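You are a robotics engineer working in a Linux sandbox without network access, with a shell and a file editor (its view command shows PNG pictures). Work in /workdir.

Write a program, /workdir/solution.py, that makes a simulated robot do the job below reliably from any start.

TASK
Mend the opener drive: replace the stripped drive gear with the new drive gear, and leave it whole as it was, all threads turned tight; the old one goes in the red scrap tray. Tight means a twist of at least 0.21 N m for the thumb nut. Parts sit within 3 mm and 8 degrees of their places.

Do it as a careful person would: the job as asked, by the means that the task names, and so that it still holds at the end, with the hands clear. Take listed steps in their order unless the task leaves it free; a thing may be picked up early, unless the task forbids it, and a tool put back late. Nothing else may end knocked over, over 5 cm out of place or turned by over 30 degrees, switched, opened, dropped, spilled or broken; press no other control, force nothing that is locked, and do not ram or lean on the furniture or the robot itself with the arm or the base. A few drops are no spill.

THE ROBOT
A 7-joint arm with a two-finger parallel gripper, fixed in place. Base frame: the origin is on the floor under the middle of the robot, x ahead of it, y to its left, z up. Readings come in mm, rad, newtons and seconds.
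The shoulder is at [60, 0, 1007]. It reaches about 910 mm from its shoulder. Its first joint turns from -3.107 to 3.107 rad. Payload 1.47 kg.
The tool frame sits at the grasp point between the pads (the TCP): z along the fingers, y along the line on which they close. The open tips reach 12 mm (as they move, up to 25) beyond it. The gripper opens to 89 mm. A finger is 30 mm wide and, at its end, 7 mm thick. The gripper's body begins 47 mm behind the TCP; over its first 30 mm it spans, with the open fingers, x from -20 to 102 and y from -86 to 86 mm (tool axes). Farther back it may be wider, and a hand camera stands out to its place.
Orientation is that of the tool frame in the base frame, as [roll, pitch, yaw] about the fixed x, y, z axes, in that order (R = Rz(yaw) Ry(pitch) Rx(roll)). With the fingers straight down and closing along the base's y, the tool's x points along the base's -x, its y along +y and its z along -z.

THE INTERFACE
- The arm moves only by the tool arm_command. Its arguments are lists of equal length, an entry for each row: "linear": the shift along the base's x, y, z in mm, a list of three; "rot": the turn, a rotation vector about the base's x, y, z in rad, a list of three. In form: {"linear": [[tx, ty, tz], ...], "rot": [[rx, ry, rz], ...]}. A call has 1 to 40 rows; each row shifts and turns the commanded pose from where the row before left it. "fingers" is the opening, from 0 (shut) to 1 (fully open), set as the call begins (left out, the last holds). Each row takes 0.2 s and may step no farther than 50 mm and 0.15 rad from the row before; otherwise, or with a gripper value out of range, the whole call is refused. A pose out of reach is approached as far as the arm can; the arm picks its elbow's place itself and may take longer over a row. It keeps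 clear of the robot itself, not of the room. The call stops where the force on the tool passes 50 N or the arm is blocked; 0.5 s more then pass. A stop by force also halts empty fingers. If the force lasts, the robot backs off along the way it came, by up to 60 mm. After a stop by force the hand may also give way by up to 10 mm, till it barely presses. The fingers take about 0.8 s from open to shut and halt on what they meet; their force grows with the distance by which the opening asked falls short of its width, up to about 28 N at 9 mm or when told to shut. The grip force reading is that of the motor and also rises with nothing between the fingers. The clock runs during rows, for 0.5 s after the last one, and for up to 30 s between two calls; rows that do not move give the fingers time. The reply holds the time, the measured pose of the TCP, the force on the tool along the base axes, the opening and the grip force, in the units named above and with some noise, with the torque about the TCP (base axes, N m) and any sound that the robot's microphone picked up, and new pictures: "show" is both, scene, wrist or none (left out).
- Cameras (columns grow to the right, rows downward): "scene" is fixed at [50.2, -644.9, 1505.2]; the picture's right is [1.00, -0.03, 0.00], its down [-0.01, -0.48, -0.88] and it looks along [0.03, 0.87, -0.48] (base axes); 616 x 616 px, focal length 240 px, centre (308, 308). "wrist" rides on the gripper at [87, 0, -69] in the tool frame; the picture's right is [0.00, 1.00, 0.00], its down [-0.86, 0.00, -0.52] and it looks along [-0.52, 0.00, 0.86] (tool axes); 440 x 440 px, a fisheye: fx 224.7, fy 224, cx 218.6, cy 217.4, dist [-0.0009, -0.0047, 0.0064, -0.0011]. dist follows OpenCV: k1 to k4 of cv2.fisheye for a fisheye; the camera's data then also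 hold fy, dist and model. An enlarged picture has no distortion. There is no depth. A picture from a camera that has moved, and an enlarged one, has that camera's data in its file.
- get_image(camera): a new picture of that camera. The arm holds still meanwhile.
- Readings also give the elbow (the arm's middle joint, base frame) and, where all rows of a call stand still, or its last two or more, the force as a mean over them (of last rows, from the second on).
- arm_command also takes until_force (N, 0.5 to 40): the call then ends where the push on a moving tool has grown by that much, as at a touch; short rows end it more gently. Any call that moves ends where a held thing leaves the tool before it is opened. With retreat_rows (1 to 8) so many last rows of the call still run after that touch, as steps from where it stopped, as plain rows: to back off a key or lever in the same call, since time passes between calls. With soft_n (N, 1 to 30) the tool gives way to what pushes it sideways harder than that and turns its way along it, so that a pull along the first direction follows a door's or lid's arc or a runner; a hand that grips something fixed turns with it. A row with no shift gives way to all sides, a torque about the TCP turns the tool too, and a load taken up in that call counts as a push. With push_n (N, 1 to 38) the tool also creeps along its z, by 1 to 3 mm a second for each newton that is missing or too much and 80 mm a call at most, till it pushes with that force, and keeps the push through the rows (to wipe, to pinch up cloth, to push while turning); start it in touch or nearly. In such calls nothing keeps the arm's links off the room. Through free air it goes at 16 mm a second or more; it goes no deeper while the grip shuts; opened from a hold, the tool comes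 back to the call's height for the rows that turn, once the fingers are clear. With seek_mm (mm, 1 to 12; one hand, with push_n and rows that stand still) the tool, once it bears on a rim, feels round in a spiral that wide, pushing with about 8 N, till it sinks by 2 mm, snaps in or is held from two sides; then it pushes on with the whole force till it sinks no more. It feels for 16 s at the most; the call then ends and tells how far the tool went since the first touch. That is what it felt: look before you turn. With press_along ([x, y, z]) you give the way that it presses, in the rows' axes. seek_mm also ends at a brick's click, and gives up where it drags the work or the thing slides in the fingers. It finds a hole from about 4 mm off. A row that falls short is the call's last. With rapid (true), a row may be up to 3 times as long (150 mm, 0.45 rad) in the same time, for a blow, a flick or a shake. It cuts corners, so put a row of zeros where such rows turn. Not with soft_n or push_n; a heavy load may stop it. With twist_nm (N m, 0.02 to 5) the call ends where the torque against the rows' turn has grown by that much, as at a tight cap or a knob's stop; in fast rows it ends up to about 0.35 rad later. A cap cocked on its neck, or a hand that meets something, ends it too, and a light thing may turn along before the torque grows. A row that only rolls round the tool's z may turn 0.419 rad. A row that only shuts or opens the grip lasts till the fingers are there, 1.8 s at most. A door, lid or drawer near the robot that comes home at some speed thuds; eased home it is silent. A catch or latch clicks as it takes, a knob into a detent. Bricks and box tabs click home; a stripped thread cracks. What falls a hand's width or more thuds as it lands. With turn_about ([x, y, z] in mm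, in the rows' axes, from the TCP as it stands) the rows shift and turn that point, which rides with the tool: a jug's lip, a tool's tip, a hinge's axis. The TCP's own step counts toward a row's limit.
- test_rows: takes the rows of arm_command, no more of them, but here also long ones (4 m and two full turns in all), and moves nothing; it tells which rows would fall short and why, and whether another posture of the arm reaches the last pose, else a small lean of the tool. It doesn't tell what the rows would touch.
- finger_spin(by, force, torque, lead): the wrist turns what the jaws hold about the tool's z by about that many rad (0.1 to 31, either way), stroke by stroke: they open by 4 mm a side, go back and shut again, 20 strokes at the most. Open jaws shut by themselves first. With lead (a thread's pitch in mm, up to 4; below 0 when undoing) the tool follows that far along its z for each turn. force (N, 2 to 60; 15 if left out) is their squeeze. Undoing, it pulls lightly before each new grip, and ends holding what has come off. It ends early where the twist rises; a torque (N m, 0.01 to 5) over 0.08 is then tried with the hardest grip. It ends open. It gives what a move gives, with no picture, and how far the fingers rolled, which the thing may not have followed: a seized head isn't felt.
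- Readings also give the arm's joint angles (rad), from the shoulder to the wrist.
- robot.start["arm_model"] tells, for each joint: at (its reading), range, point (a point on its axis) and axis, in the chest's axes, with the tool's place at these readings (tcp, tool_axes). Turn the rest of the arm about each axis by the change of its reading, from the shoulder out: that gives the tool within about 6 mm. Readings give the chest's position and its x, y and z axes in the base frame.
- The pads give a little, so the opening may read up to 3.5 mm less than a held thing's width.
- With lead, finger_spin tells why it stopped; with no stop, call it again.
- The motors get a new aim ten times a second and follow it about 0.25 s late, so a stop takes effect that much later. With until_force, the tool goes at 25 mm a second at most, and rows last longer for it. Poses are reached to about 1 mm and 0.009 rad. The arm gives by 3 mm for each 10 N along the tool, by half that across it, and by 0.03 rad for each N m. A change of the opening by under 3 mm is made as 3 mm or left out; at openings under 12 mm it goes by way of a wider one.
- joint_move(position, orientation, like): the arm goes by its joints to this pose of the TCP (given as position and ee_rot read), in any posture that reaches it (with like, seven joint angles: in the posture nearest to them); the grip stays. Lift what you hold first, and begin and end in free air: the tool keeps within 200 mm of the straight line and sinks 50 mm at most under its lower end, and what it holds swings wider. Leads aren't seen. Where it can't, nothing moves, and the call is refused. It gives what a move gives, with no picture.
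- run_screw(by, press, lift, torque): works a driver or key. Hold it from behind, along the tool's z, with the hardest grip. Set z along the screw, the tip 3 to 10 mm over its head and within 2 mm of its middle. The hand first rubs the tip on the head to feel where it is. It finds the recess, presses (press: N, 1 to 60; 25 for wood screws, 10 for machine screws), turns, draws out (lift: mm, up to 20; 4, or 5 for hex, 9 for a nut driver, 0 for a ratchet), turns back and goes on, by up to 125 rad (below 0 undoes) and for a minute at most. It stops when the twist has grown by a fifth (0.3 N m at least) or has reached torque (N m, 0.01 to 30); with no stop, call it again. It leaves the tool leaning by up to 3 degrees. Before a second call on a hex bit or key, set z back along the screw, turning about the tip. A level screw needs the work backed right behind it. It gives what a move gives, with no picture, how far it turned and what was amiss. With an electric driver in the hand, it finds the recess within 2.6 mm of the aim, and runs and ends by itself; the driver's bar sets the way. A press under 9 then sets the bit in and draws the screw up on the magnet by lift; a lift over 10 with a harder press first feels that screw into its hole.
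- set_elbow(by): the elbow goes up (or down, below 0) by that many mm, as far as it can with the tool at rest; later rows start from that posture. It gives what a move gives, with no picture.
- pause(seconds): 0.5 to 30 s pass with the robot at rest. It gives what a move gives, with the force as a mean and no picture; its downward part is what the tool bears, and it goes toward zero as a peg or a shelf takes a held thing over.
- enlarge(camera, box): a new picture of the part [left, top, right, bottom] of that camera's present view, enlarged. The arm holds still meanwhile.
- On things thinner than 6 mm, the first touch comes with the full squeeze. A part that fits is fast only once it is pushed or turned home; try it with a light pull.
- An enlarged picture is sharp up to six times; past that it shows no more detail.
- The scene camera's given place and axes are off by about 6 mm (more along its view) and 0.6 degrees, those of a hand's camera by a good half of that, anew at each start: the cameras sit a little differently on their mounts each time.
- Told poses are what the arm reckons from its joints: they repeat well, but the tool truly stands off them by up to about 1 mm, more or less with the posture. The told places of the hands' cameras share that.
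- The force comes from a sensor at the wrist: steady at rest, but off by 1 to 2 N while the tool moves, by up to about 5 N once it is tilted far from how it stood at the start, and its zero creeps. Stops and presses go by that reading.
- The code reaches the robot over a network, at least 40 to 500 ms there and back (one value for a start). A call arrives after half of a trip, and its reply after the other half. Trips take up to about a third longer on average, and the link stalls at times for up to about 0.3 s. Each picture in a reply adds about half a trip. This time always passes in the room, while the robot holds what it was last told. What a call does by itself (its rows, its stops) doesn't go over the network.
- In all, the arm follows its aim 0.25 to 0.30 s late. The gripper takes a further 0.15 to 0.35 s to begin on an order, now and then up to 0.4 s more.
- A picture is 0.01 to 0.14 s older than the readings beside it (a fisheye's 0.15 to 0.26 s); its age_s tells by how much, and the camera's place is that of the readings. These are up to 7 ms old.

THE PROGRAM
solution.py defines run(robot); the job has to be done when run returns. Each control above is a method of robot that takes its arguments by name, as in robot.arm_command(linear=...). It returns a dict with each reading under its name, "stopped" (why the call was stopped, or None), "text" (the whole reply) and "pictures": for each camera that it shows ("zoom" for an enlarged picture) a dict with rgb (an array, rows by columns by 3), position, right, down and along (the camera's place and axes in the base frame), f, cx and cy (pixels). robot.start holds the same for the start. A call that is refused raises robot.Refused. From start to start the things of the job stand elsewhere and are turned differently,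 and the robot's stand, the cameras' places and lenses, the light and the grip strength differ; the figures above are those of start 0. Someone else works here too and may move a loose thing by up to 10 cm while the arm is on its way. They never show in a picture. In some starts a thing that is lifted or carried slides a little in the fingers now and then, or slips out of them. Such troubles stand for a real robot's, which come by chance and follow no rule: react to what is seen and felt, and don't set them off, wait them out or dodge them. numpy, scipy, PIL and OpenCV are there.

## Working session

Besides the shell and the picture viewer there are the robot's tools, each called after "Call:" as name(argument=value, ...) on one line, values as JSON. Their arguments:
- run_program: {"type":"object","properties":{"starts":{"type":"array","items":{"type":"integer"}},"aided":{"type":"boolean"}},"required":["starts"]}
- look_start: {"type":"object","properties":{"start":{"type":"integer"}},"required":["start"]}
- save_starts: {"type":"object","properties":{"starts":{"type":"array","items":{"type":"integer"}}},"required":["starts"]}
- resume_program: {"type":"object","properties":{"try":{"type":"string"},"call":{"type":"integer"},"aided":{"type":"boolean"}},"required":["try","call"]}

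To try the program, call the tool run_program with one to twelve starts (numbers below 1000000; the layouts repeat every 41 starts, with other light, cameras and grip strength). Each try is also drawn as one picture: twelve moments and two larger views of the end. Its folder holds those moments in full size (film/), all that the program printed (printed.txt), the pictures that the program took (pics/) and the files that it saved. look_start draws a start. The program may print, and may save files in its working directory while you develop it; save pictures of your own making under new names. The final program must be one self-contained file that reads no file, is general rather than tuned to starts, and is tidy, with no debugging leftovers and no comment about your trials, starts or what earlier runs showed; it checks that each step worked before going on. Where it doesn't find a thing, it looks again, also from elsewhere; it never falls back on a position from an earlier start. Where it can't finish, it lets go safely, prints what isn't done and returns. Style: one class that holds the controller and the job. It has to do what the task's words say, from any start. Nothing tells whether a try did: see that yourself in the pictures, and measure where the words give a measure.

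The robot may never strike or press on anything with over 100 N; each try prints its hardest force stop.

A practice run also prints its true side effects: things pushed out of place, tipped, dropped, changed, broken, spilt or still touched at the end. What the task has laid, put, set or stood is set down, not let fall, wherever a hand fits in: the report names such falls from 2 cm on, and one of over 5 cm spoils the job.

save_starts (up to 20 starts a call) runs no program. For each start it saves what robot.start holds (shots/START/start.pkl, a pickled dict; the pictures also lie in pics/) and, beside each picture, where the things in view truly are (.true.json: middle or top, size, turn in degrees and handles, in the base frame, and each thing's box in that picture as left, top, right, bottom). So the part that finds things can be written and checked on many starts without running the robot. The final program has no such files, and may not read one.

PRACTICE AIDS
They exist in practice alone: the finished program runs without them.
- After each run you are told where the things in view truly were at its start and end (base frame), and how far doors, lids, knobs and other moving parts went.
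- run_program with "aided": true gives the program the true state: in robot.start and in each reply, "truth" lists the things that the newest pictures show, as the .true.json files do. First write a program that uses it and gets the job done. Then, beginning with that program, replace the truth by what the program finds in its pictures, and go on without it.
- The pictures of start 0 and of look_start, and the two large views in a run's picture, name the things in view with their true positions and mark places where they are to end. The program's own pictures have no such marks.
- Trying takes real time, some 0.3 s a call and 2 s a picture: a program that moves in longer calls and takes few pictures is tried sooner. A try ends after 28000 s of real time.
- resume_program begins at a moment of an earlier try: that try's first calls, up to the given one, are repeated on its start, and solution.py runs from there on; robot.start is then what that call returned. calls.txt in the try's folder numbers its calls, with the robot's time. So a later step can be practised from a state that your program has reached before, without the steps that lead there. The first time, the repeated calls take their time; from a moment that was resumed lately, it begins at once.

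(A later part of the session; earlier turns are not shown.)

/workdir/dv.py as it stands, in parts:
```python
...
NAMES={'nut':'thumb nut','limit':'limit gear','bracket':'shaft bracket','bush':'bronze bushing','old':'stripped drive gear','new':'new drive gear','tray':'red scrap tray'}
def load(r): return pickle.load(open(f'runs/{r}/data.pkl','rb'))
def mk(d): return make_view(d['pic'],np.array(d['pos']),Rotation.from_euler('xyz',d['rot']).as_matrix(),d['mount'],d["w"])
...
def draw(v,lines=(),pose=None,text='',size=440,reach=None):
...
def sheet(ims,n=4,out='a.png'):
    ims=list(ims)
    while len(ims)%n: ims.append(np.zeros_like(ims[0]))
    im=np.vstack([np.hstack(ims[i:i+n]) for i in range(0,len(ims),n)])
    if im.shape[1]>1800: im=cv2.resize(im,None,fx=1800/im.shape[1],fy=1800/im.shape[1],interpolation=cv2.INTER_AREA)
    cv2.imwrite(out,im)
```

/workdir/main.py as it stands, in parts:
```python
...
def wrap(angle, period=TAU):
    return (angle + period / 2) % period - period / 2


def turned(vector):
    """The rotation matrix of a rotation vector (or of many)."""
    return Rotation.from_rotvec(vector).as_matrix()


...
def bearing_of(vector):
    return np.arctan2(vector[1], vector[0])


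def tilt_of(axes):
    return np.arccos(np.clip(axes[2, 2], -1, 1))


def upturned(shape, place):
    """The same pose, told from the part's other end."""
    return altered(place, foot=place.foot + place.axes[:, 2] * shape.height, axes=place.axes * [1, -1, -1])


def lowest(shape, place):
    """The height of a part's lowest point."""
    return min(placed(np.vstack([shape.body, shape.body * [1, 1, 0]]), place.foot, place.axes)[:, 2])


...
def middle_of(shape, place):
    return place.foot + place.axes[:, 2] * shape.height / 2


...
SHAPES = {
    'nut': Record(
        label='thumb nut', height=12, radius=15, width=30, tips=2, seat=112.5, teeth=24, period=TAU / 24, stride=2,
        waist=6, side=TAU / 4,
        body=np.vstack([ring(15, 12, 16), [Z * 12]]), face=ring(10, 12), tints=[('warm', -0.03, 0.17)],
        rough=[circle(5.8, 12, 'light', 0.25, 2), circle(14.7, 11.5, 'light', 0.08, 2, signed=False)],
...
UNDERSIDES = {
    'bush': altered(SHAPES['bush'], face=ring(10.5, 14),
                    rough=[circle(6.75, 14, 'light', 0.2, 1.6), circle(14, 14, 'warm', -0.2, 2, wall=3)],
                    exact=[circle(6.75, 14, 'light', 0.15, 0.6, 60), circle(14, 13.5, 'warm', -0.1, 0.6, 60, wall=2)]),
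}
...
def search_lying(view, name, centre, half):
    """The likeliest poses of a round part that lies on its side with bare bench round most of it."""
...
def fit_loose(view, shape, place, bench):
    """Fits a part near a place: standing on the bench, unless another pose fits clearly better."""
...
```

Call:
run_program(starts=[42,43,44,55,57,59], aided=true)

```text
start 42: the program ran to its end; ended at 599 s after 344 calls; force stops 0; side effects: none; picture: runs/024_start42/film.png
truly, at the start (base frame, mm): new drive gear middle [530.0, -29.0, 758.0], turned 78.0 degrees; shaft bracket middle [650.0, 10.0, 830.0], turned -90.0 degrees; limit gear middle [650.0, 10.0, 844.0], turned -90.0 degrees; thumb nut middle [650.0, 10.0, 858.0], turned -90.0 degrees; stripped drive gear middle [650.0, 10.0, 804.0], turned -90.0 degrees; scrap top [618.0, 247.0, 744.0], turned -84.0 degrees
truly, at the end (base frame, mm): 
.0] T 0.04 w 33.6 q7 -2.424 J [-0.833, 0.517, -0.044, 1.784, 0.927, 1.588, -2.424]  
  . 313 t554 [0. 0. 0.] [-1.02  0.42 -0.  ] () -> [502.0, -219.5, 903.3] F [0.4, -0.3, 0.3] T -0.03 w 33.6 q7 -1.653   
  . elbow [501.9, -219.3, 903.1] [-0.377, 0.147, -0.089, 2.054, 0.024, 0.939, -1.655]
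< set_down False  cpu 1.6
  . 315 t556 [13.69 32.4   0.  ] [0.  0.  0.4] ((fingers, 0.50)) -> [515.4, -186.4, 902.5] F [0.1, -0.5, 0.2] T -0.01 w 44.4 q7 -1.962   
  * view 56
  * view 57
  . 319 t562 [ 30.06 -50.07   0.  ] [-0.    0.   -1.57] ((fingers, 0.50)) -> [545.8, -237.7, 902.0] F [0.3, -0.1, 0.2] T -0.02 w 44.4 q7 -0.503   
  * view 58
  * view 59
  . 323 t567 [-40.1   89.99   0.11] [ 0.    0.   -1.57] ((fingers, 0.50)) -> [504.6, -148.2, 902.1] F [0.1, -0.3, -0.1] T -0.03 w 44.4 q7 1.234   
  . 324 t568 [0.44 0.49 0.01] [0. 0. 0.] ((fingers, 0.50)) -> [505.7, -147.2, 902.5] F [0.3, -0.2, 0.1] T -0.02 w 44.4 q7 1.234   
  * view 60
  * view 61
  . 328 t572 [ 85.34  56.85 102.  ] [-0. -0. -0.] ((fingers, 1.00)) -> [591.0, -89.6, 1005.1] F [0.7, -0.3, 0.1] T -0.03 w 88.4 q7 1.374   
  * view 62
  * view 63
  . 332 t580 [-0.11 99.94  0.  ] [-0.   -0.    3.14] ((fingers, 1.00)) -> [590.5, 9.6, 1004.8] F [0.4, -0.5, 0.0] T -0.02 w 88.4 q7 -1.543   
  * view 64
  * view 65
. 336 t585 [ -72.87 -191.28 -102.  ] [-0.34  0.07 -0.39] ((fingers, 0.45)) -> [517.6, -181.9, 902.4] F [0.5, -0.1, 0.5] T -0.04 w 40.0 q7 -1.199   
. 337 t586 [  0.    0.  -78.7] [-0. -0. -0.] () -> [517.7, -181.8, 823.2] F [0.4, -0.3, 0.1] T -0.04 w 40.0 q7 -1.121   
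  * view 66
. 340 t591 [  0.     0.   -49.79] [ 0. -0.  0.] ((until_force, 8)) -> [517.9, -181.8, 773.3] F [0.4, 0.0, 0.4] T -0.03 w 39.7 q7 -1.066   
. 341 t592 [0. 0. 0.] [0. 0. 0.] ((fingers, 0.00)) -> [517.9, -181.8, 773.2] F [0.4, -0.3, 0.3] T -0.03 w 0.0 q7 -1.066   
Stopped: hook grip failed. Not done: x, look at the scrap tray, scrap the stripped gear, fit the new drive gear, fit the bronze bushing, fit the shaft bracket, fit the limit gear, fit the thumb nut.
> withdraw ()  t592 call 341
  . 342 t596 [  0.     0.   128.81] [-0. -0.  0.] () -> [517.5, -180.8, 901.6] F [0.2, -0.1, -0.2] T -0.04 w 0.0 q7 -1.197   
  . 343 t597 [ 0.   -0.14  0.51] [0. 0. 0.] () -> [518.2, -181.9, 902.1] F [0.6, -0.3, 0.1] T -0.06 w 0.0 q7 -1.199   
  . 344 t599 [ 42.87 191.24 102.01] [ 0.34 -0.07  0.39] ((fingers, 1.00)) -> [561.5, 10.1, 1005.2] F [0.4, -0.2, 0.2] T -0.02 w 88.7 q7 -1.545   
< withdraw None  cpu 0.0
END t 599.0 calls 344 views 67

start 43: the program ran to its end; ended at 413 s after 240 calls; force stops 0; side effects: none; picture: runs/024_start43/film.png
truly, at the start (base frame, mm): new drive gear middle [510.0, 308.0, 758.0], turned -130.0 degrees; shaft bracket middle [417.0, 431.0, 830.0], turned -45.0 degrees; limit gear middle [417.0, 431.0, 844.0], turned -45.0 degrees; thumb nut middle [417.0, 431.0, 858.0], turned -45.0 degrees; stripped drive gear middle [417.0, 431.0, 804.0], turned -45.0 degrees; scrap top [266.0, 560.0, 744.0], turned -19.0 degrees; seed fence middle [6.0, 678.0, 763.0], turned -45.0 degrees; feeder perch middle [69.0, 741.0, 771.0], turned -45.0 degrees; red scrap tray middle [266.0, 560.0, 755.0], turned -19.0 degrees; seed fence middle [36.0, 708.0, 763.0], turned -45.0 degrees
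truly, at the end (base frame, mm): new drive gear middle [510.0, 308.0, 758.0], turned -130.0 degrees; bronze bushing middle [423.0, 200.0, 752.0], turned -177.0 degrees; shaft bracket middle [393.0, 270.0, 745.0], turned -45.0 degrees; limit gear middle [320.0, 344.0, 748.0], turned -45.0 degrees; thumb nut middle [290.0, 393.0, 746.0], turned -42.0 degrees; stripped drive gear middle [417.0, 431.0, 804.0], turned -45.0 degrees; scrap top [266.0, 560.0, 744.0], turned -19.0 degrees; red scrap tray middle [266.0, 560.0, 755.0], turned -19.0 degrees
F [-0.1, 0.0, 0.0] T 0.0 w 33.6 q7 -1.499   
  . elbow [508.3, 208.7, 903.8] [0.316, 0.152, 0.124, 2.046, -0.024, 0.946, -1.501]
< set_down False  cpu 2.5
  . 210 t366 [-13.39  32.31   0.  ] [0.  0.  0.4] ((fingers, 0.50)) -> [494.5, 241.1, 903.8] F [-0.1, 0.0, 0.0] T -0.01 w 44.8 q7 -1.819   
  * view 29
  * view 30
  . 214 t372 [ 56.56 -14.19   0.  ] [ 0.    0.   -1.57] ((fingers, 0.50)) -> [552.4, 226.9, 903.8] F [-0.2, -0.1, 0.3] T 0.01 w 44.8 q7 -0.347   
  . 215 t373 [-0.62  0.    0.  ] [-0. -0.  0.] ((fingers, 0.50)) -> [550.9, 226.2, 903.8] F [-0.3, 0.2, 0.1] T 0.0 w 44.8 q7 -0.349   
  * view 31
  * view 32
  . 219 t379 [-91.9   35.43   0.  ] [ 0.    0.   -1.57] ((fingers, 0.50)) -> [459.0, 261.6, 903.6] F [-0.1, 0.2, 0.2] T 0.0 w 44.8 q7 1.37   
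  * view 33
  * view 34
  . 223 t384 [-14.3  56.  102. ] [0. 0. 0.] ((fingers, 1.00)) -> [444.5, 317.5, 1006.0] F [0.1, -0.1, 0.2] T -0.01 w 89.0 q7 1.484   
  * view 35
  * view 36
  . 227 t392 [-70.65  70.82   0.  ] [-0.   -0.    3.14] ((fingers, 1.00)) -> [374.3, 388.0, 1005.9] F [-0.2, 0.0, 0.0] T 0.01 w 89.0 q7 -1.452   
  . 228 t393 [0.   0.32 0.  ] [-0.  0.  0.] ((fingers, 1.00)) -> [374.4, 387.9, 1005.9] F [-0.2, -0.1, 0.1] T 0.0 w 89.0 q7 -1.45   
  * view 37
  * view 38
. 232 t398 [ 117.97 -142.04 -102.  ] [-0.29 -0.19 -0.39] ((fingers, 0.45)) -> [492.4, 245.3, 903.8] F [0.2, -0.2, -0.2] T -0.02 w 40.0 q7 -1.117   
. 233 t399 [0.   0.56 0.  ] [-0. -0. -0.] ((fingers, 0.45)) -> [492.3, 245.3, 903.7] F [0.1, -0.1, -0.2] T -0.01 w 40.0 q7 -1.117   
. 234 t400 [  0.     0.56 -78.79] [-0. -0. -0.] () -> [492.3, 246.4, 824.3] F [0.1, -0.3, -0.2] T 0.0 w 40.0 q7 -1.028   
  * view 39
. 237 t405 [  0.     0.   -49.97] [-0.  0.  0.] ((until_force, 8)) -> [492.3, 246.8, 775.1] F [0.2, -0.2, -0.1] T -0.01 w 40.0 q7 -0.974   
. 238 t407 [0. 0. 0.] [0. 0. 0.] ((fingers, 0.00)) -> [492.1, 246.7, 775.1] F [0.1, 0.2, 0.7] T -0.01 w 3.2 q7 -0.974   
Stopped: hook grip failed. Not done: x, look at the scrap tray, scrap the stripped gear, x, fit the new drive gear, fit the bronze bushing, fit the shaft bracket, fit the limit gear, fit the thumb nut.
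> withdraw ()  t407 call 238
  . 239 t410 [  0.     0.   128.79] [-0.  0.  0.] () -> [492.1, 246.6, 903.6] F [-0.1, 0.0, -0.3] T -0.01 w 3.2 q7 -1.103   
  . 240 t412 [-139.2   121.26  102.  ] [0.29 0.19 0.39] ((fingers, 1.00)) -> [352.6, 367.6, 1006.2] F [-0.1, 0.0, 0.0] T 0.01 w 89.0 q7 -1.461   ['heard: thud']
< withdraw None  cpu 0.0
END t 412.4 calls 240 views 40

start 44: the program ran to its end; ended at 204 s after 151 calls; force stops 0; side effects: none; picture: runs/024_start44/film.png
truly, at the start (base frame, mm): new drive gear middle [480.0, 197.0, 758.0], turned 42.0 degrees; shaft bracket middle [417.0, 361.0, 830.0], turned -45.0 degrees; limit gear middle [417.0, 361.0, 844.0], turned -45.0 degrees; thumb nut middle [417.0, 361.0, 858.0], turned -45.0 degrees; stripped drive gear middle [417.0, 361.0, 804.0], turned -45.0 degrees; scrap top [208.0, 432.0, 744.0], turned -44.0 degrees; leaflet middle [530.0, 552.0, 873.0], turned -29.0 degrees; red scrap tray middle [208.0, 432.0, 755.0], turned -44.0 degrees
truly, at the end (base frame, mm): new drive gear middle [480.0, 197.0, 758.0], turned 42.0 degrees; shaft bracket middle [417.0, 361.0, 830.0], turned -45.0 degrees; limit gear middle [417.0, 361.0, 844.0], turned -45.0 degrees; thumb nut middle [362.0, 275.0, 746.0], turned 15.0 degrees; stripped drive gear middle [417.0, 361.0, 804.0], turned -45.0 degrees; scrap top [208.0, 432.0, 744.0], turned -44.0 degrees; red scrap tray middle [208.0, 432.0, 755.0], turned -44.0 degrees; leaflet middle [530.0, 552.0, 873.0], turned -29.0 degrees
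 q7 -1.253  stopped in row 11: the force on the tool changed by as much as was asked; the commanded po 
    > plan_rest ()  t185 call 137
    < plan_rest (-0.01, 0.00)  cpu 0.0
    . 138 t187 [0. 0. 0.] [0. 0. 0.] ((fingers, 0.47)) -> [289.4, 322.9, 767.7] F [-0.2, -0.1, -0.3] T 0.0 w 42.1 q7 -1.253   
    . 139 t189 [  0.     0.   135.68] [-0. -0.  0.] () -> [289.0, 322.9, 903.9] F [-0.4, 0.1, -0.1] T 0.0 w 42.1 q7 -1.52   
  < set_down True  cpu 0.5
< bring None  cpu 0.8
> locate (nut)  t189 call 139
  . 140 t190 [ 0.93 -0.65  0.  ] [-0. -0. -0.] ((fingers, 0.47)) -> [289.9, 322.3, 903.7] F [-0.2, -0.2, -0.3] T 0.0 w 42.1 q7 -1.511   
  > sight (nut, [289.8  322.09 740.39], 110, (0))  t190 call 140
    * view 16
    ~ search thumb nut (P([289.8  322.09 740.38] yaw 0.0 tilt 0.0 sc 1.00), P([195.8  314.09 740.38] yaw 0.0 tilt 0.0 sc 0.69), P([181.8  320.09 740.38] yaw 0.0 tilt 0.0 sc 0.63), P([281.8  338.09 740.38] yaw 0.0 tilt 0.0 sc 0.61))
    > inspect (nut, P([289.8  322.09 740.38] yaw 0.0 tilt 0.0 sc 1.00))  t190 call 142
      * view 17
      ~ fit P([290.93 321.67 739.12] yaw -3.8 tilt 0.9 sc 0.86)
    < inspect P([290.47 322.12 740.27] yaw -3.6 tilt 0.0 sc 0.90) ERR [ 0.47 -0.88  0.27] yaw 0.4 tilt 0.0 vs 0 cpu 0.2
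  < sight True ERR [ 0.47 -0.88  0.27] yaw 0.4 tilt 0.0 vs 0 cpu 0.2
< locate None  cpu 0.2
. 144 t192 [-2.63  8.    0.  ] [-0.29 -0.19 -0.39] ((fingers, 0.47)) -> [287.9, 330.0, 903.4] F [-0.1, -0.2, -0.3] T 0.01 w 42.1 q7 -0.691   
. 145 t194 [ -0.13   0.   -83.49] [0. 0. 0.] () -> [287.3, 330.6, 819.7] F [0.0, -0.1, -0.2] T 0.01 w 42.1 q7 -0.508   
  * view 18
. 148 t198 [  0.   0. -50.] [ 0.  0. -0.] ((until_force, 8)) -> [287.2, 329.8, 769.9] F [0.1, -0.3, -0.3] T 0.0 w 42.1 q7 -0.393   
. 149 t199 [0. 0. 0.] [0. 0. 0.] ((fingers, 0.00)) -> [287.1, 329.8, 770.0] F [0.2, -0.2, -0.2] T 0.0 w 0.0 q7 -0.393   
Stopped: hook grip failed. Not done: x, take off the limit gear, take off the shaft bracket, take off the bronze bushing, x, look at the scrap tray, scrap the stripped gear, fit the new drive gear, fit the bronze bushing, fit the shaft bracket, fit the limit gear, fit the thumb nut.
> withdraw ()  t199 call 149
  . 150 t202 [  0.     0.   133.49] [ 0. -0. -0.] () -> [287.2, 329.6, 903.2] F [-0.3, -0.3, -0.5] T 0.02 w 0.0 q7 -0.695   
  . 151 t204 [ 66.28 -33.45 102.  ] [0.29 0.19 0.39] ((fingers, 1.00)) -> [353.5, 296.8, 1005.2] F [-0.3, -0.3, -0.3] T 0.0 w 88.9 q7 -1.662   
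< withdraw None  cpu 0.0
END t 203.9 calls 151 views 19

start 55: the program ran to its end; ended at 588 s after 343 calls; force stops 0; side effects: none; picture: runs/024_start55/film.png
truly, at the start (base frame, mm): new drive gear middle [565.0, 423.0, 758.0], turned -25.0 degrees; shaft bracket middle [417.0, 502.0, 830.0], turned -45.0 degrees; limit gear middle [417.0, 502.0, 844.0], turned -45.0 degrees; thumb nut middle [417.0, 502.0, 858.0], turned -45.0 degrees; stripped drive gear middle [417.0, 502.0, 804.0], turned -45.0 degrees; scrap top [292.0, 685.0, 744.0], turned -6.0 degrees; seed fence middle [6.0, 749.0, 763.0], turned -45.0 degrees; seed fence middle [36.0, 779.0, 763.0], turned -45.0 degrees
truly, at the end (base frame, mm): 
.5, -0.3] T -0.01 w 33.5 q7 -1.347   
  . elbow [499.6, 289.5, 903.2] [0.401, 0.251, 0.194, 1.92, -0.058, 0.974, -1.349]
< set_down False  cpu 1.3
  . 313 t542 [-13.44  32.28   0.  ] [-0.   -0.    0.39] ((fingers, 0.50)) -> [485.9, 321.9, 903.5] F [0.0, 0.2, 0.0] T -0.01 w 44.5 q7 -1.658   
  * view 58
  * view 59
  . 317 t548 [ 56.61 -13.96   0.  ] [ 0.   -0.   -1.57] ((fingers, 0.50)) -> [543.2, 307.8, 902.7] F [0.0, 0.2, -0.2] T -0.02 w 44.5 q7 -0.213   
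  * view 60
  * view 61
  . 321 t554 [-92.2   35.05   0.  ] [-0.   -0.   -1.57] ((fingers, 0.50)) -> [450.6, 342.2, 903.1] F [-0.1, 0.0, -0.3] T -0.02 w 44.5 q7 1.484   
  . 322 t555 [0.   0.48 0.  ] [ 0. -0.  0.] ((fingers, 0.50)) -> [451.0, 343.5, 902.7] F [0.1, 0.2, -0.1] T -0.01 w 44.5 q7 1.482   
  * view 62
  * view 63
  . 326 t559 [ -4.66  46.05 102.  ] [ 0. -0.  0.] ((fingers, 1.00)) -> [445.6, 389.2, 1004.8] F [0.0, 0.1, -0.3] T -0.01 w 88.8 q7 1.56   
  * view 64
  * view 65
  . 330 t567 [-70.94  70.48   0.  ] [ 0.   -0.    3.14] ((fingers, 1.00)) -> [376.6, 459.0, 1004.9] F [0.1, 0.2, -0.3] T -0.02 w 88.8 q7 -1.342   
  . 331 t568 [-1.2   0.21  0.  ] [-0.  0. -0.] ((fingers, 1.00)) -> [374.8, 458.9, 1005.1] F [0.2, 0.2, -0.3] T -0.01 w 88.8 q7 -1.337   
  * view 66
  * view 67
. 335 t572 [ 108.72 -131.76 -102.  ] [-0.29 -0.19 -0.4 ] ((fingers, 0.45)) -> [483.7, 328.0, 902.6] F [0.3, 0.2, 0.1] T -0.03 w 39.3 q7 -1.002   
. 336 t574 [  0.     0.   -78.78] [-0.  0.  0.] () -> [483.3, 328.1, 824.4] F [0.6, 0.9, 0.0] T -0.05 w 39.3 q7 -0.932   
  * view 68
. 339 t579 [  0.   0. -50.] [-0.  0.  0.] ((until_force, 8)) -> [483.0, 328.3, 775.0] F [0.7, 0.5, -0.2] T -0.05 w 39.3 q7 -0.887   
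. 340 t581 [0. 0. 0.] [0. 0. 0.] ((fingers, 0.00)) -> [482.8, 328.2, 775.0] F [0.5, 0.8, 0.3] T -0.05 w 3.2 q7 -0.887   
Stopped: hook grip failed. Not done: x, look at the scrap tray, scrap the stripped gear, fit the new drive gear, fit the bronze bushing, fit the shaft bracket, fit the limit gear, fit the thumb nut.
> withdraw ()  t581 call 340
  . 341 t584 [  0.     0.   128.78] [-0.  0.  0.] () -> [483.1, 327.9, 903.7] F [0.4, 0.5, -0.4] T -0.05 w 3.2 q7 -0.997   
  . 342 t586 [-129.86  110.78  102.  ] [0.29 0.19 0.4 ] ((fingers, 1.00)) -> [352.7, 438.4, 1005.7] F [0.2, 0.1, -0.4] T -0.01 w 88.8 q7 -1.337   ['heard: thud']
  . 343 t588 [0.36 0.   0.  ] [-0.  0. -0.] ((fingers, 1.00)) -> [352.9, 438.2, 1005.2] F [0.1, 0.2, -0.3] T -0.01 w 88.8 q7 -1.337   
< withdraw None  cpu 0.0
END t 587.5 calls 343 views 69

start 57: the program ran to its end; ended at 345 s after 240 calls; force stops 0; side effects: none; picture: runs/024_start57/film.png
truly, at the start (base frame, mm): new drive gear middle [456.0, 223.0, 758.0], turned 157.0 degrees; shaft bracket middle [382.0, 396.0, 830.0], turned -45.0 degrees; limit gear middle [382.0, 396.0, 844.0], turned -45.0 degrees; thumb nut middle [382.0, 396.0, 858.0], turned -45.0 degrees; stripped drive gear middle [382.0, 396.0, 804.0], turned -45.0 degrees; scrap top [250.0, 504.0, 744.0], turned -34.0 degrees; seed fence middle [-29.0, 643.0, 763.0], turned -45.0 degrees; feeder perch middle [34.0, 706.0, 771.0], turned -45.0 degrees; seed fence middle [1.0, 672.0, 763.0], turned -45.0 degrees; red scrap tray middle [250.0, 504.0, 755.0], turned -34.0 degrees; feeder perch middle [64.0, 735.0, 771.0], turned -45.0 degrees
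truly, at the end (base frame, mm): new drive gear middle [456.0, 223.0, 758.0], turned 157.0 degrees; bronze bushing middle [557.0, 247.0, 747.0], turned -82.0 degrees; shaft bracket middle [353.0, 220.0, 745.0], turned -45.0 degrees; limit gear middle [293.0, 309.0, 748.0], turned -45.0 degrees; thumb nut middle [254.0, 359.0, 746.0], turned 5.0 degrees; stripped drive gear middle [382.0, 396.0, 804.0], turned -45.0 degrees; scrap top [250.0, 504.0, 744.0], turned -34.0 degrees; red scrap tray middle [250.0, 504.0, 755.0], turned -34.0 degrees
0.23 w 33.6 q7 -2.194 J [-0.262, 0.66, 0.459, 1.658, 0.801, 1.328, -2.194]  
  . 209 t306 [0. 0. 0.] [-1.02 -0.42 -0.  ] () -> [562.6, 252.0, 903.7] F [-0.1, 0.0, 0.0] T 0.0 w 33.6 q7 -1.431   
  . elbow [562.6, 251.9, 903.7] [0.258, 0.37, 0.234, 1.756, -0.094, 1.023, -1.431]
< set_down False  cpu 1.4
  . 211 t309 [-13.47  32.59   0.  ] [-0.  -0.   0.4] ((fingers, 0.50)) -> [549.4, 284.1, 903.7] F [-0.4, 0.1, 0.2] T 0.01 w 44.8 q7 -1.738   
  * view 27
  * view 28
  . 215 t313 [ 56.55 -14.22   0.  ] [ 0.   -0.   -1.57] ((fingers, 0.50)) -> [605.7, 269.8, 903.5] F [-0.4, 0.1, -0.1] T 0.01 w 44.4 q7 -0.302   
  * view 29
  * view 30
  . 219 t318 [-91.87  35.48   0.  ] [ 0.    0.   -1.57] ((fingers, 0.50)) -> [512.3, 304.8, 903.4] F [-0.2, 0.2, -0.1] T 0.0 w 44.4 q7 1.356   
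  . 220 t319 [0.71 0.39 0.  ] [ 0. -0.  0.] ((fingers, 0.50)) -> [513.1, 305.6, 903.4] F [-0.2, -0.4, 0.0] T -0.01 w 44.4 q7 1.346   
  * view 31
  * view 32
  . 224 t322 [-103.49  -23.07  102.  ] [-0. -0.  0.] ((fingers, 1.00)) -> [409.7, 282.1, 1005.2] F [-0.3, 0.3, 0.2] T -0.02 w 88.8 q7 1.471   
  * view 33
  * view 34
  . 228 t329 [-70.61  70.83   0.  ] [-0.    0.    3.14] ((fingers, 1.00)) -> [339.7, 352.4, 1005.1] F [-0.5, 0.3, -0.2] T 0.0 w 88.8 q7 -1.457   
  . 229 t329 [0.   0.53 0.  ] [-0.  0. -0.] ((fingers, 1.00)) -> [339.7, 352.3, 1005.1] F [-0.4, 0.3, -0.2] T 0.0 w 88.8 q7 -1.454   
  * view 35
  * view 36
. 233 t333 [ 207.11  -62.82 -102.  ] [-0.29 -0.19 -0.39] ((fingers, 0.45)) -> [547.3, 289.4, 903.0] F [0.4, -0.4, 0.1] T -0.01 w 39.6 q7 -1.187   
. 234 t334 [ -0.08   0.08 -78.79] [0. 0. 0.] () -> [547.0, 289.7, 824.0] F [0.8, -0.2, 0.7] T -0.03 w 39.6 q7 -1.145   
  * view 37
. 237 t338 [  0.   0. -50.] [ 0. -0. -0.] ((until_force, 8)) -> [546.7, 289.9, 774.7] F [0.9, 0.0, 0.4] T -0.04 w 39.6 q7 -1.11   
. 238 t340 [0. 0. 0.] [0. 0. 0.] ((fingers, 0.00)) -> [546.7, 289.8, 774.7] F [0.9, 0.2, 0.7] T -0.05 w 0.0 q7 -1.11   
Stopped: hook grip failed. Not done: x, look at the scrap tray, scrap the stripped gear, x, fit the new drive gear, fit the bronze bushing, fit the shaft bracket, fit the limit gear, fit the thumb nut.
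> withdraw ()  t340 call 238
  . 239 t343 [  0.     0.   128.79] [ 0. -0. -0.] () -> [547.0, 289.4, 903.8] F [0.6, -0.2, 0.8] T -0.02 w 0.0 q7 -1.187   
  . 240 t345 [-228.35   42.35  102.  ] [0.29 0.19 0.39] ((fingers, 1.00)) -> [317.7, 331.7, 1005.3] F [-0.1, 0.0, 0.3] T -0.01 w 88.8 q7 -1.452   
< withdraw None  cpu 0.0
END t 345.3 calls 240 views 38

start 59: the program ran to its end; ended at 376 s after 241 calls; force stops 0; side effects: none; picture: runs/024_start59/film.png
truly, at the start (base frame, mm): new drive gear middle [558.0, -92.0, 758.0], turned -54.0 degrees; shaft bracket middle [600.0, 60.0, 830.0], turned -90.0 degrees; limit gear middle [600.0, 60.0, 844.0], turned -90.0 degrees; thumb nut middle [600.0, 60.0, 858.0], turned -90.0 degrees; stripped drive gear middle [600.0, 60.0, 804.0], turned -90.0 degrees; scrap top [578.0, 289.0, 744.0], turned -111.0 degrees; seed fence middle [484.0, 525.0, 763.0], turned -90.0 degrees; feeder perch middle [573.0, 525.0, 771.0], turned -90.0 degrees; seed fence middle [526.0, 525.0, 763.0], turned -90.0 degrees; red scrap tray middle [578.0, 289.0, 755.0], turned -111.0 degrees; feeder perch middle [615.0, 525.0, 771.0], turned -90.0 degrees
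truly, at the end (base frame, mm): new drive gear middle [558.0, -92.0, 758.0], turned -54.0 degrees; bronze bushing middle [490.0, -174.0, 747.0], turned 62.0 degrees; shaft bracket middle [470.0, -44.0, 745.0], turned -90.0 degrees; limit gear middle [475.0, 61.0, 748.0], turned -90.0 degrees; thumb nut middle [482.0, 124.0, 746.0], turned -83.0 degrees; stripped drive gear middle [600.0, 60.0, 804.0], turned -90.0 degrees; scrap top [578.0, 289.0, 744.0], turned -111.0 degrees; red scrap tray middle [578.0, 289.0, 755.0], turned -111.0 degrees
-0.  ] () -> [492.9, -168.7, 903.7] F [-0.6, 0.3, 0.3] T 0.0 w 33.9 q7 -1.559   
  . elbow [493.1, -168.6, 903.5] [-0.049, 0.063, -0.326, 2.162, 0.023, 0.922, -1.56]
< set_down False  cpu 1.8
  . 211 t338 [13.46 32.27  0.1 ] [-0.   0.   0.4] ((fingers, 0.50)) -> [506.6, -135.7, 903.5] F [-0.6, 0.2, 0.3] T 0.0 w 44.8 q7 -1.88   
  . 212 t339 [ 0.   -0.31  0.  ] [0. 0. 0.] ((fingers, 0.50)) -> [506.5, -136.0, 903.6] F [-0.5, 0.4, 0.2] T 0.0 w 44.8 q7 -1.88   
  * view 28
  * view 29
  . 216 t344 [ 30.05 -49.98   0.  ] [-0.    0.   -1.57] ((fingers, 0.50)) -> [536.7, -185.7, 903.0] F [-0.6, 0.1, 0.1] T 0.0 w 44.8 q7 -0.44   
  * view 30
  * view 31
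  . 220 t349 [-40.08  89.68   0.1 ] [-0.   -0.   -1.57] ((fingers, 0.50)) -> [495.9, -96.2, 903.2] F [-0.4, 0.3, 0.1] T 0.0 w 44.8 q7 1.351   
  * view 32
  * view 33
  . 224 t352 [ 43.48  56.79 102.  ] [0. 0. 0.] ((fingers, 1.00)) -> [539.6, -38.8, 1004.9] F [-0.7, 0.2, 0.1] T 0.0 w 88.8 q7 1.484   
  . 225 t353 [ 0.   -0.42  0.2 ] [-0.  0. -0.] ((fingers, 1.00)) -> [539.7, -40.0, 1005.1] F [-0.6, 0.0, 0.2] T 0.0 w 88.8 q7 1.48   
  * view 34
  * view 35
  . 229 t360 [ -0.09 100.     0.  ] [-0.    0.    3.14] ((fingers, 1.00)) -> [539.0, 60.8, 1005.4] F [-0.6, 0.2, 0.0] T 0.0 w 88.8 q7 -1.447   
  * view 36
  * view 37
. 233 t364 [ -30.63 -191.25 -102.  ] [-0.34  0.07 -0.39] ((fingers, 0.45)) -> [508.8, -131.4, 902.9] F [-0.4, 0.1, 0.4] T 0.02 w 40.0 q7 -1.129   
. 234 t365 [  0.     0.   -78.67] [ 0.  0. -0.] () -> [509.2, -131.3, 824.0] F [-0.4, 0.3, 0.0] T 0.03 w 40.0 q7 -1.077   
  * view 38
. 237 t369 [  0.     0.   -49.77] [ 0. -0. -0.] ((until_force, 8)) -> [509.5, -131.0, 774.5] F [-0.4, 0.3, 0.1] T 0.03 w 40.0 q7 -1.042   
. 238 t370 [0. 0. 0.] [0. 0. 0.] ((fingers, 0.00)) -> [509.5, -131.0, 774.5] F [-0.4, 0.1, 0.1] T 0.02 w 0.0 q7 -1.042   
Stopped: hook grip failed. Not done: x, look at the scrap tray, scrap the stripped gear, x, fit the new drive gear, fit the bronze bushing, fit the shaft bracket, fit the limit gear, fit the thumb nut.
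> withdraw ()  t370 call 238
  . 239 t373 [  0.     0.   128.87] [-0. -0.  0.] () -> [509.2, -130.2, 902.6] F [-0.3, -0.1, 0.0] T 0.01 w 0.0 q7 -1.126   
  . 240 t374 [ 0.   -0.25  0.5 ] [0. 0. 0.] () -> [509.6, -131.2, 903.7] F [-0.4, -0.1, 0.0] T 0.02 w 0.0 q7 -1.127   
  . 241 t376 [  0.88 191.2  102.  ] [ 0.34 -0.07  0.39] ((fingers, 1.00)) -> [509.7, 60.8, 1005.8] F [-0.4, 0.2, 0.0] T 0.0 w 88.8 q7 -1.426   
< withdraw None  cpu 0.0
END t 376.4 calls 241 views 39
```

```bash
cd /workdir; python - <<'E'
from dv import *
A=load('024_start44'); E=load('024_start42'); F=load('024_start43'); G=load('024_start57')
print([d['tag'] for d in E][17:])
ims=[draw(mk(A[18]),text=A[18]['tag'])]+[draw(mk(E[k]),text=E[k]['tag']) for k in (19,53,54)]+[draw(mk(F[k]),text=F[k]['tag']) for k in (26,27,29,30,31,32,35,39)]
sheet(ims,4)
E
grep -n -E "until_force, 3|fingers, 0.00" runs/024_start42/printed.txt | tail -14 | cut -c1-200
```

```text
['17_sight_', '18_inspect_', '19_tip_nut_', '20_tiphold_nut', '21_notice_moves_nut', '22_survey_nut_', '23_survey_nut_', '24_survey_nut_', '25_survey_nut_', '26_survey_nut_', '27_survey_nut_', '28_survey_nut_', '29_survey_nut_', '30_survey_nut_', '31_survey_nut_', '32_tip_nut_', '33_tiphold_nut', '34_notice_moves_nut', '35_survey_nut_', '36_survey_nut_', '37_survey_nut_', '38_survey_nut_', '39_survey_nut_', '40_survey_nut_', '41_survey_nut_', '42_survey_nut_', '43_survey_nut_', '44_survey_nut_', '45_measure_hold_limit', '46_notice_moves_limit', '47_measure_hold_bracket', '48_notice_moves_bracket', '49_measure_hold_bush', '50_notice_moves_bush', '51_sight_', '52_inspect_', '53_tip_bush_', '54_tiphold_bush', '55_notice_moves_bush', '56_survey_bush_', '57_survey_bush_', '58_survey_bush_', '59_survey_bush_', '60_survey_bush_', '61_survey_bush_', '62_survey_bush_',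 '63_survey_bush_', '64_survey_bush_', '65_survey_bush_', '66_tip_bush_']
174:    . 147 t258 [  0.   0. -20.] [-0.  0. -0.] ((until_force, 3)) -> [533.9, 73.5, 767.9] F [0.1, -0.1, 0.7] T 0.0 w 29.3 q7 -1.339  stopped in row 11: the force on the tool changed by as much as w
196:. 159 t275 [0. 0. 0.] [0. 0. 0.] ((fingers, 0.00)) -> [533.9, 81.2, 769.5] F [0.3, -0.1, 0.5] T -0.03 w 29.3 q7 -0.841   
213:  . 171 t302 [  0.   0. -20.] [0. 0. 0.] ((until_force, 3)) -> [486.0, 169.5, 766.7] F [0.2, -0.3, 0.6] T -0.02 w 29.3 q7 2.754 J [0.382, 0.592, 0.447, 2.227, -1.506, 1.353, 2.754] stopped in row 
239:. 202 t353 [0. 0. 0.] [0. 0. 0.] ((fingers, 0.00)) -> [511.0, 144.1, 775.3] F [0.2, -0.4, 0.6] T -0.02 w 28.7 q7 0.789   
256:  . 214 t377 [  0.   0. -20.] [-0. -0.  0.] ((until_force, 3)) -> [491.6, 163.6, 764.3] F [0.4, -0.3, 0.4] T -0.03 w 28.7 q7 2.756 J [0.422, 0.583, 0.382, 2.231, -1.513, 1.312, 2.756] stopped in r
285:    . 245 t426 [0. 0. 0.] [0. 0. 0.] ((fingers, 0.00)) -> [650.9, 10.3, 863.4] F [0.3, -0.3, 0.6] T -0.01 w 31.9 q7 -1.466   
307:    . 255 t443 [  0.   0. -20.] [ 0. -0. -0.] ((until_force, 3)) -> [533.9, 73.5, 767.4] F [0.1, -0.3, 0.9] T -0.02 w 31.9 q7 -1.283  stopped in row 11: the force on the tool changed by as much as
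318:    . 260 t454 [0. 0. 0.] [0. 0. 0.] ((fingers, 0.00)) -> [650.9, 10.1, 850.6] F [0.4, -0.3, 0.3] T -0.03 w 36.0 q7 -1.464   
340:    . 269 t471 [  0.   0. -20.] [ 0. -0.  0.] ((until_force, 3)) -> [594.1, -136.6, 765.9] F [0.6, -0.3, 0.4] T -0.01 w 36.0 q7 -0.284  stopped in row 12: the force on the tool changed by as much 
352:    . 275 t484 [0. 0. 0.] [0. 0. 0.] ((fingers, 0.00)) -> [651.0, 9.9, 851.8] F [0.2, -0.2, 0.1] T -0.02 w 22.0 q7 -1.457   
376:    . 285 t502 [  0.   0. -20.] [0. 0. 0.] ((until_force, 3)) -> [562.0, 122.4, 769.7] F [0.3, -0.2, 0.5] T -0.02 w 22.0 q7 -1.192  stopped in row 11: the force on the tool changed by as much as w
400:. 297 t520 [0. 0. 0.] [0. 0. 0.] ((fingers, 0.00)) -> [569.8, 129.2, 770.0] F [0.6, -0.2, 0.4] T -0.04 w 21.2 q7 -0.302   
421:  . 310 t547 [  0.   0. -20.] [ 0. -0.  0.] ((until_force, 3)) -> [502.2, -219.7, 767.0] F [0.7, -0.2, 0.4] T 0.05 w 21.2 q7 -2.606 J [-0.819, 0.801, -0.04, 1.73, 0.96, 1.443, -2.606] stopped in r
447:. 341 t592 [0. 0. 0.] [0. 0. 0.] ((fingers, 0.00)) -> [517.9, -181.8, 773.2] F [0.4, -0.3, 0.3] T -0.03 w 0.0 q7 -1.066   
```

View /workdir/a.png

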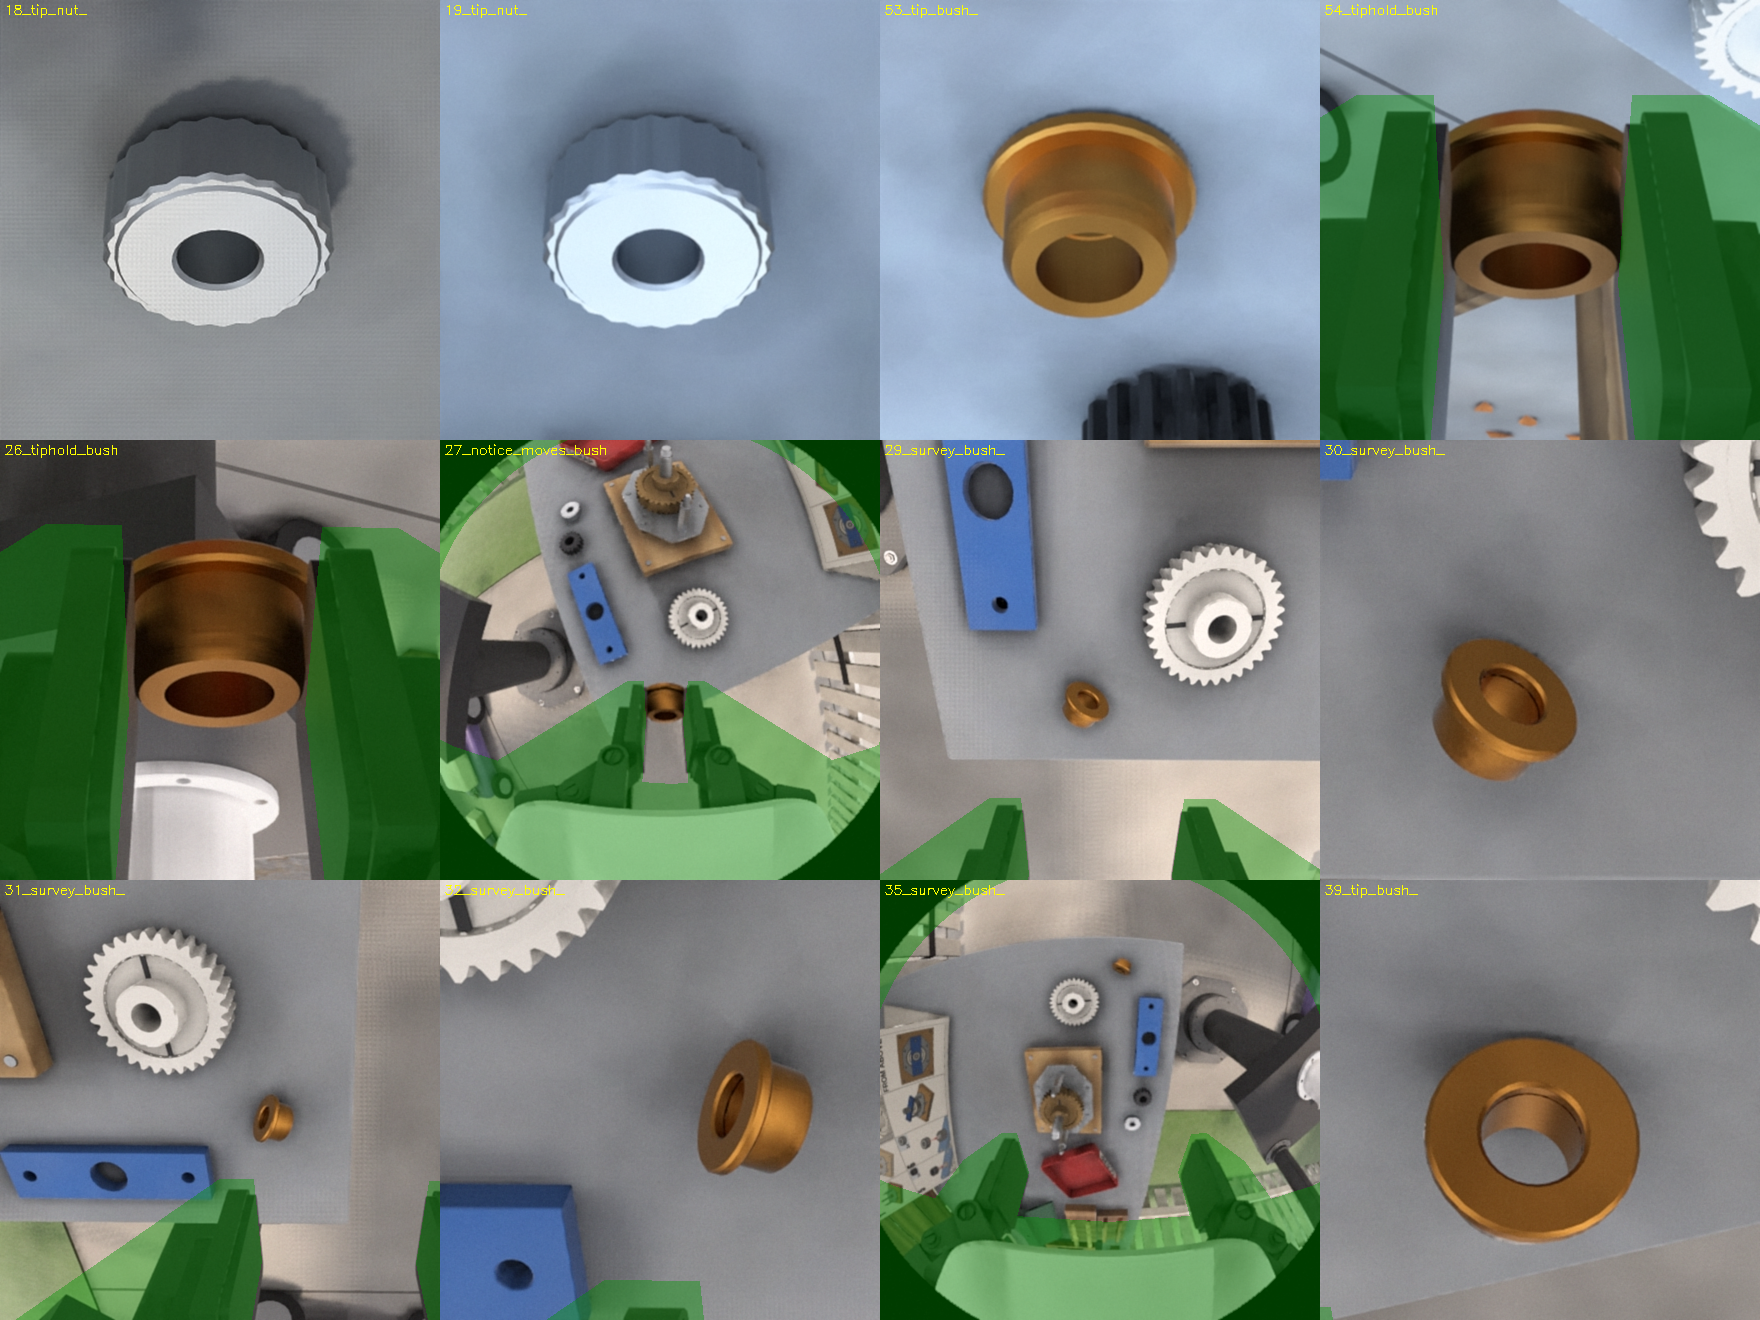

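```bash
cd /workdir; cat > w3.py <<'E'
from dv import *
ims=[]
for r in ('024_start42','024_start43','024_start55','024_start57','024_start59'):
    D=load(r); name='bush'; s=SHAPES[name]
    ks=[k for k,d in enumerate(D) if 'survey_'+name in d['tag']][:10]; ks.append(ks[-1]+1)
    d=D[ks[-1]]; v=mk(d); p=d['places'][name]; b=d['origin'][2]
    ref=upturned(s,fit_loose(v,UNDERSIDES[name],upturned(s,p),b)); mid=middle_of(s,ref)
    ray=mid-v.eye; gap=lowest(s,ref)-b; ref.foot=ref.foot-gap*ray/ray[2]; mid=middle_of(s,ref)
    print(r,'ref',ref.foot-p.foot,'gap %.1f'%gap,'tilt %.1f'%np.degrees(tilt_of(ref.axes)),'%.2f'%ref.score, d['truth'][NAMES[name]]['centre']-mid, d['truth'][NAMES[name]]['tilt'])
    ims.append(draw(v,UNDERSIDES[name].exact,(upturned(s,ref).foot,upturned(s,ref).axes),reach=0.6))
    for k in ks:
        d=D[k]; v=mk(d)
        wide=d['pic'].get('model')=='fisheye'; half=200 if wide else 110 if (k-ks[0]) in (0,2,4) else 12
        f=search_lying(v,name,np.append(middle_of(s,p)[:2],b),half)
        print('  ',d['tag'],half,' '.join('%.2f(%s,%.0f°)'%(q.score,((q.foot-ref.foot)@turned(Z*bearing_of(ref.axes[:,2]))).round(1),np.degrees(wrap(bearing_of(q.axes[:,2])-bearing_of(ref.axes[:,2])))) for q in f[:2]))
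sheet(ims,5)
E
python w3.py
```

```text
Traceback (most recent call last):
  File "/workdir/w3.py", line 9, in <module>
    print(r,'ref',ref.foot-p.foot,'gap %.1f'%gap,'tilt %.1f'%np.degrees(tilt_of(ref.axes)),'%.2f'%ref.score, d['truth'][NAMES[name]]['centre']-mid, d['truth'][NAMES[name]]['tilt'])
                                                                                                             ~~~~~~~~~~^^^^^^^^^^^^^
KeyError: 'bronze bushing'
```

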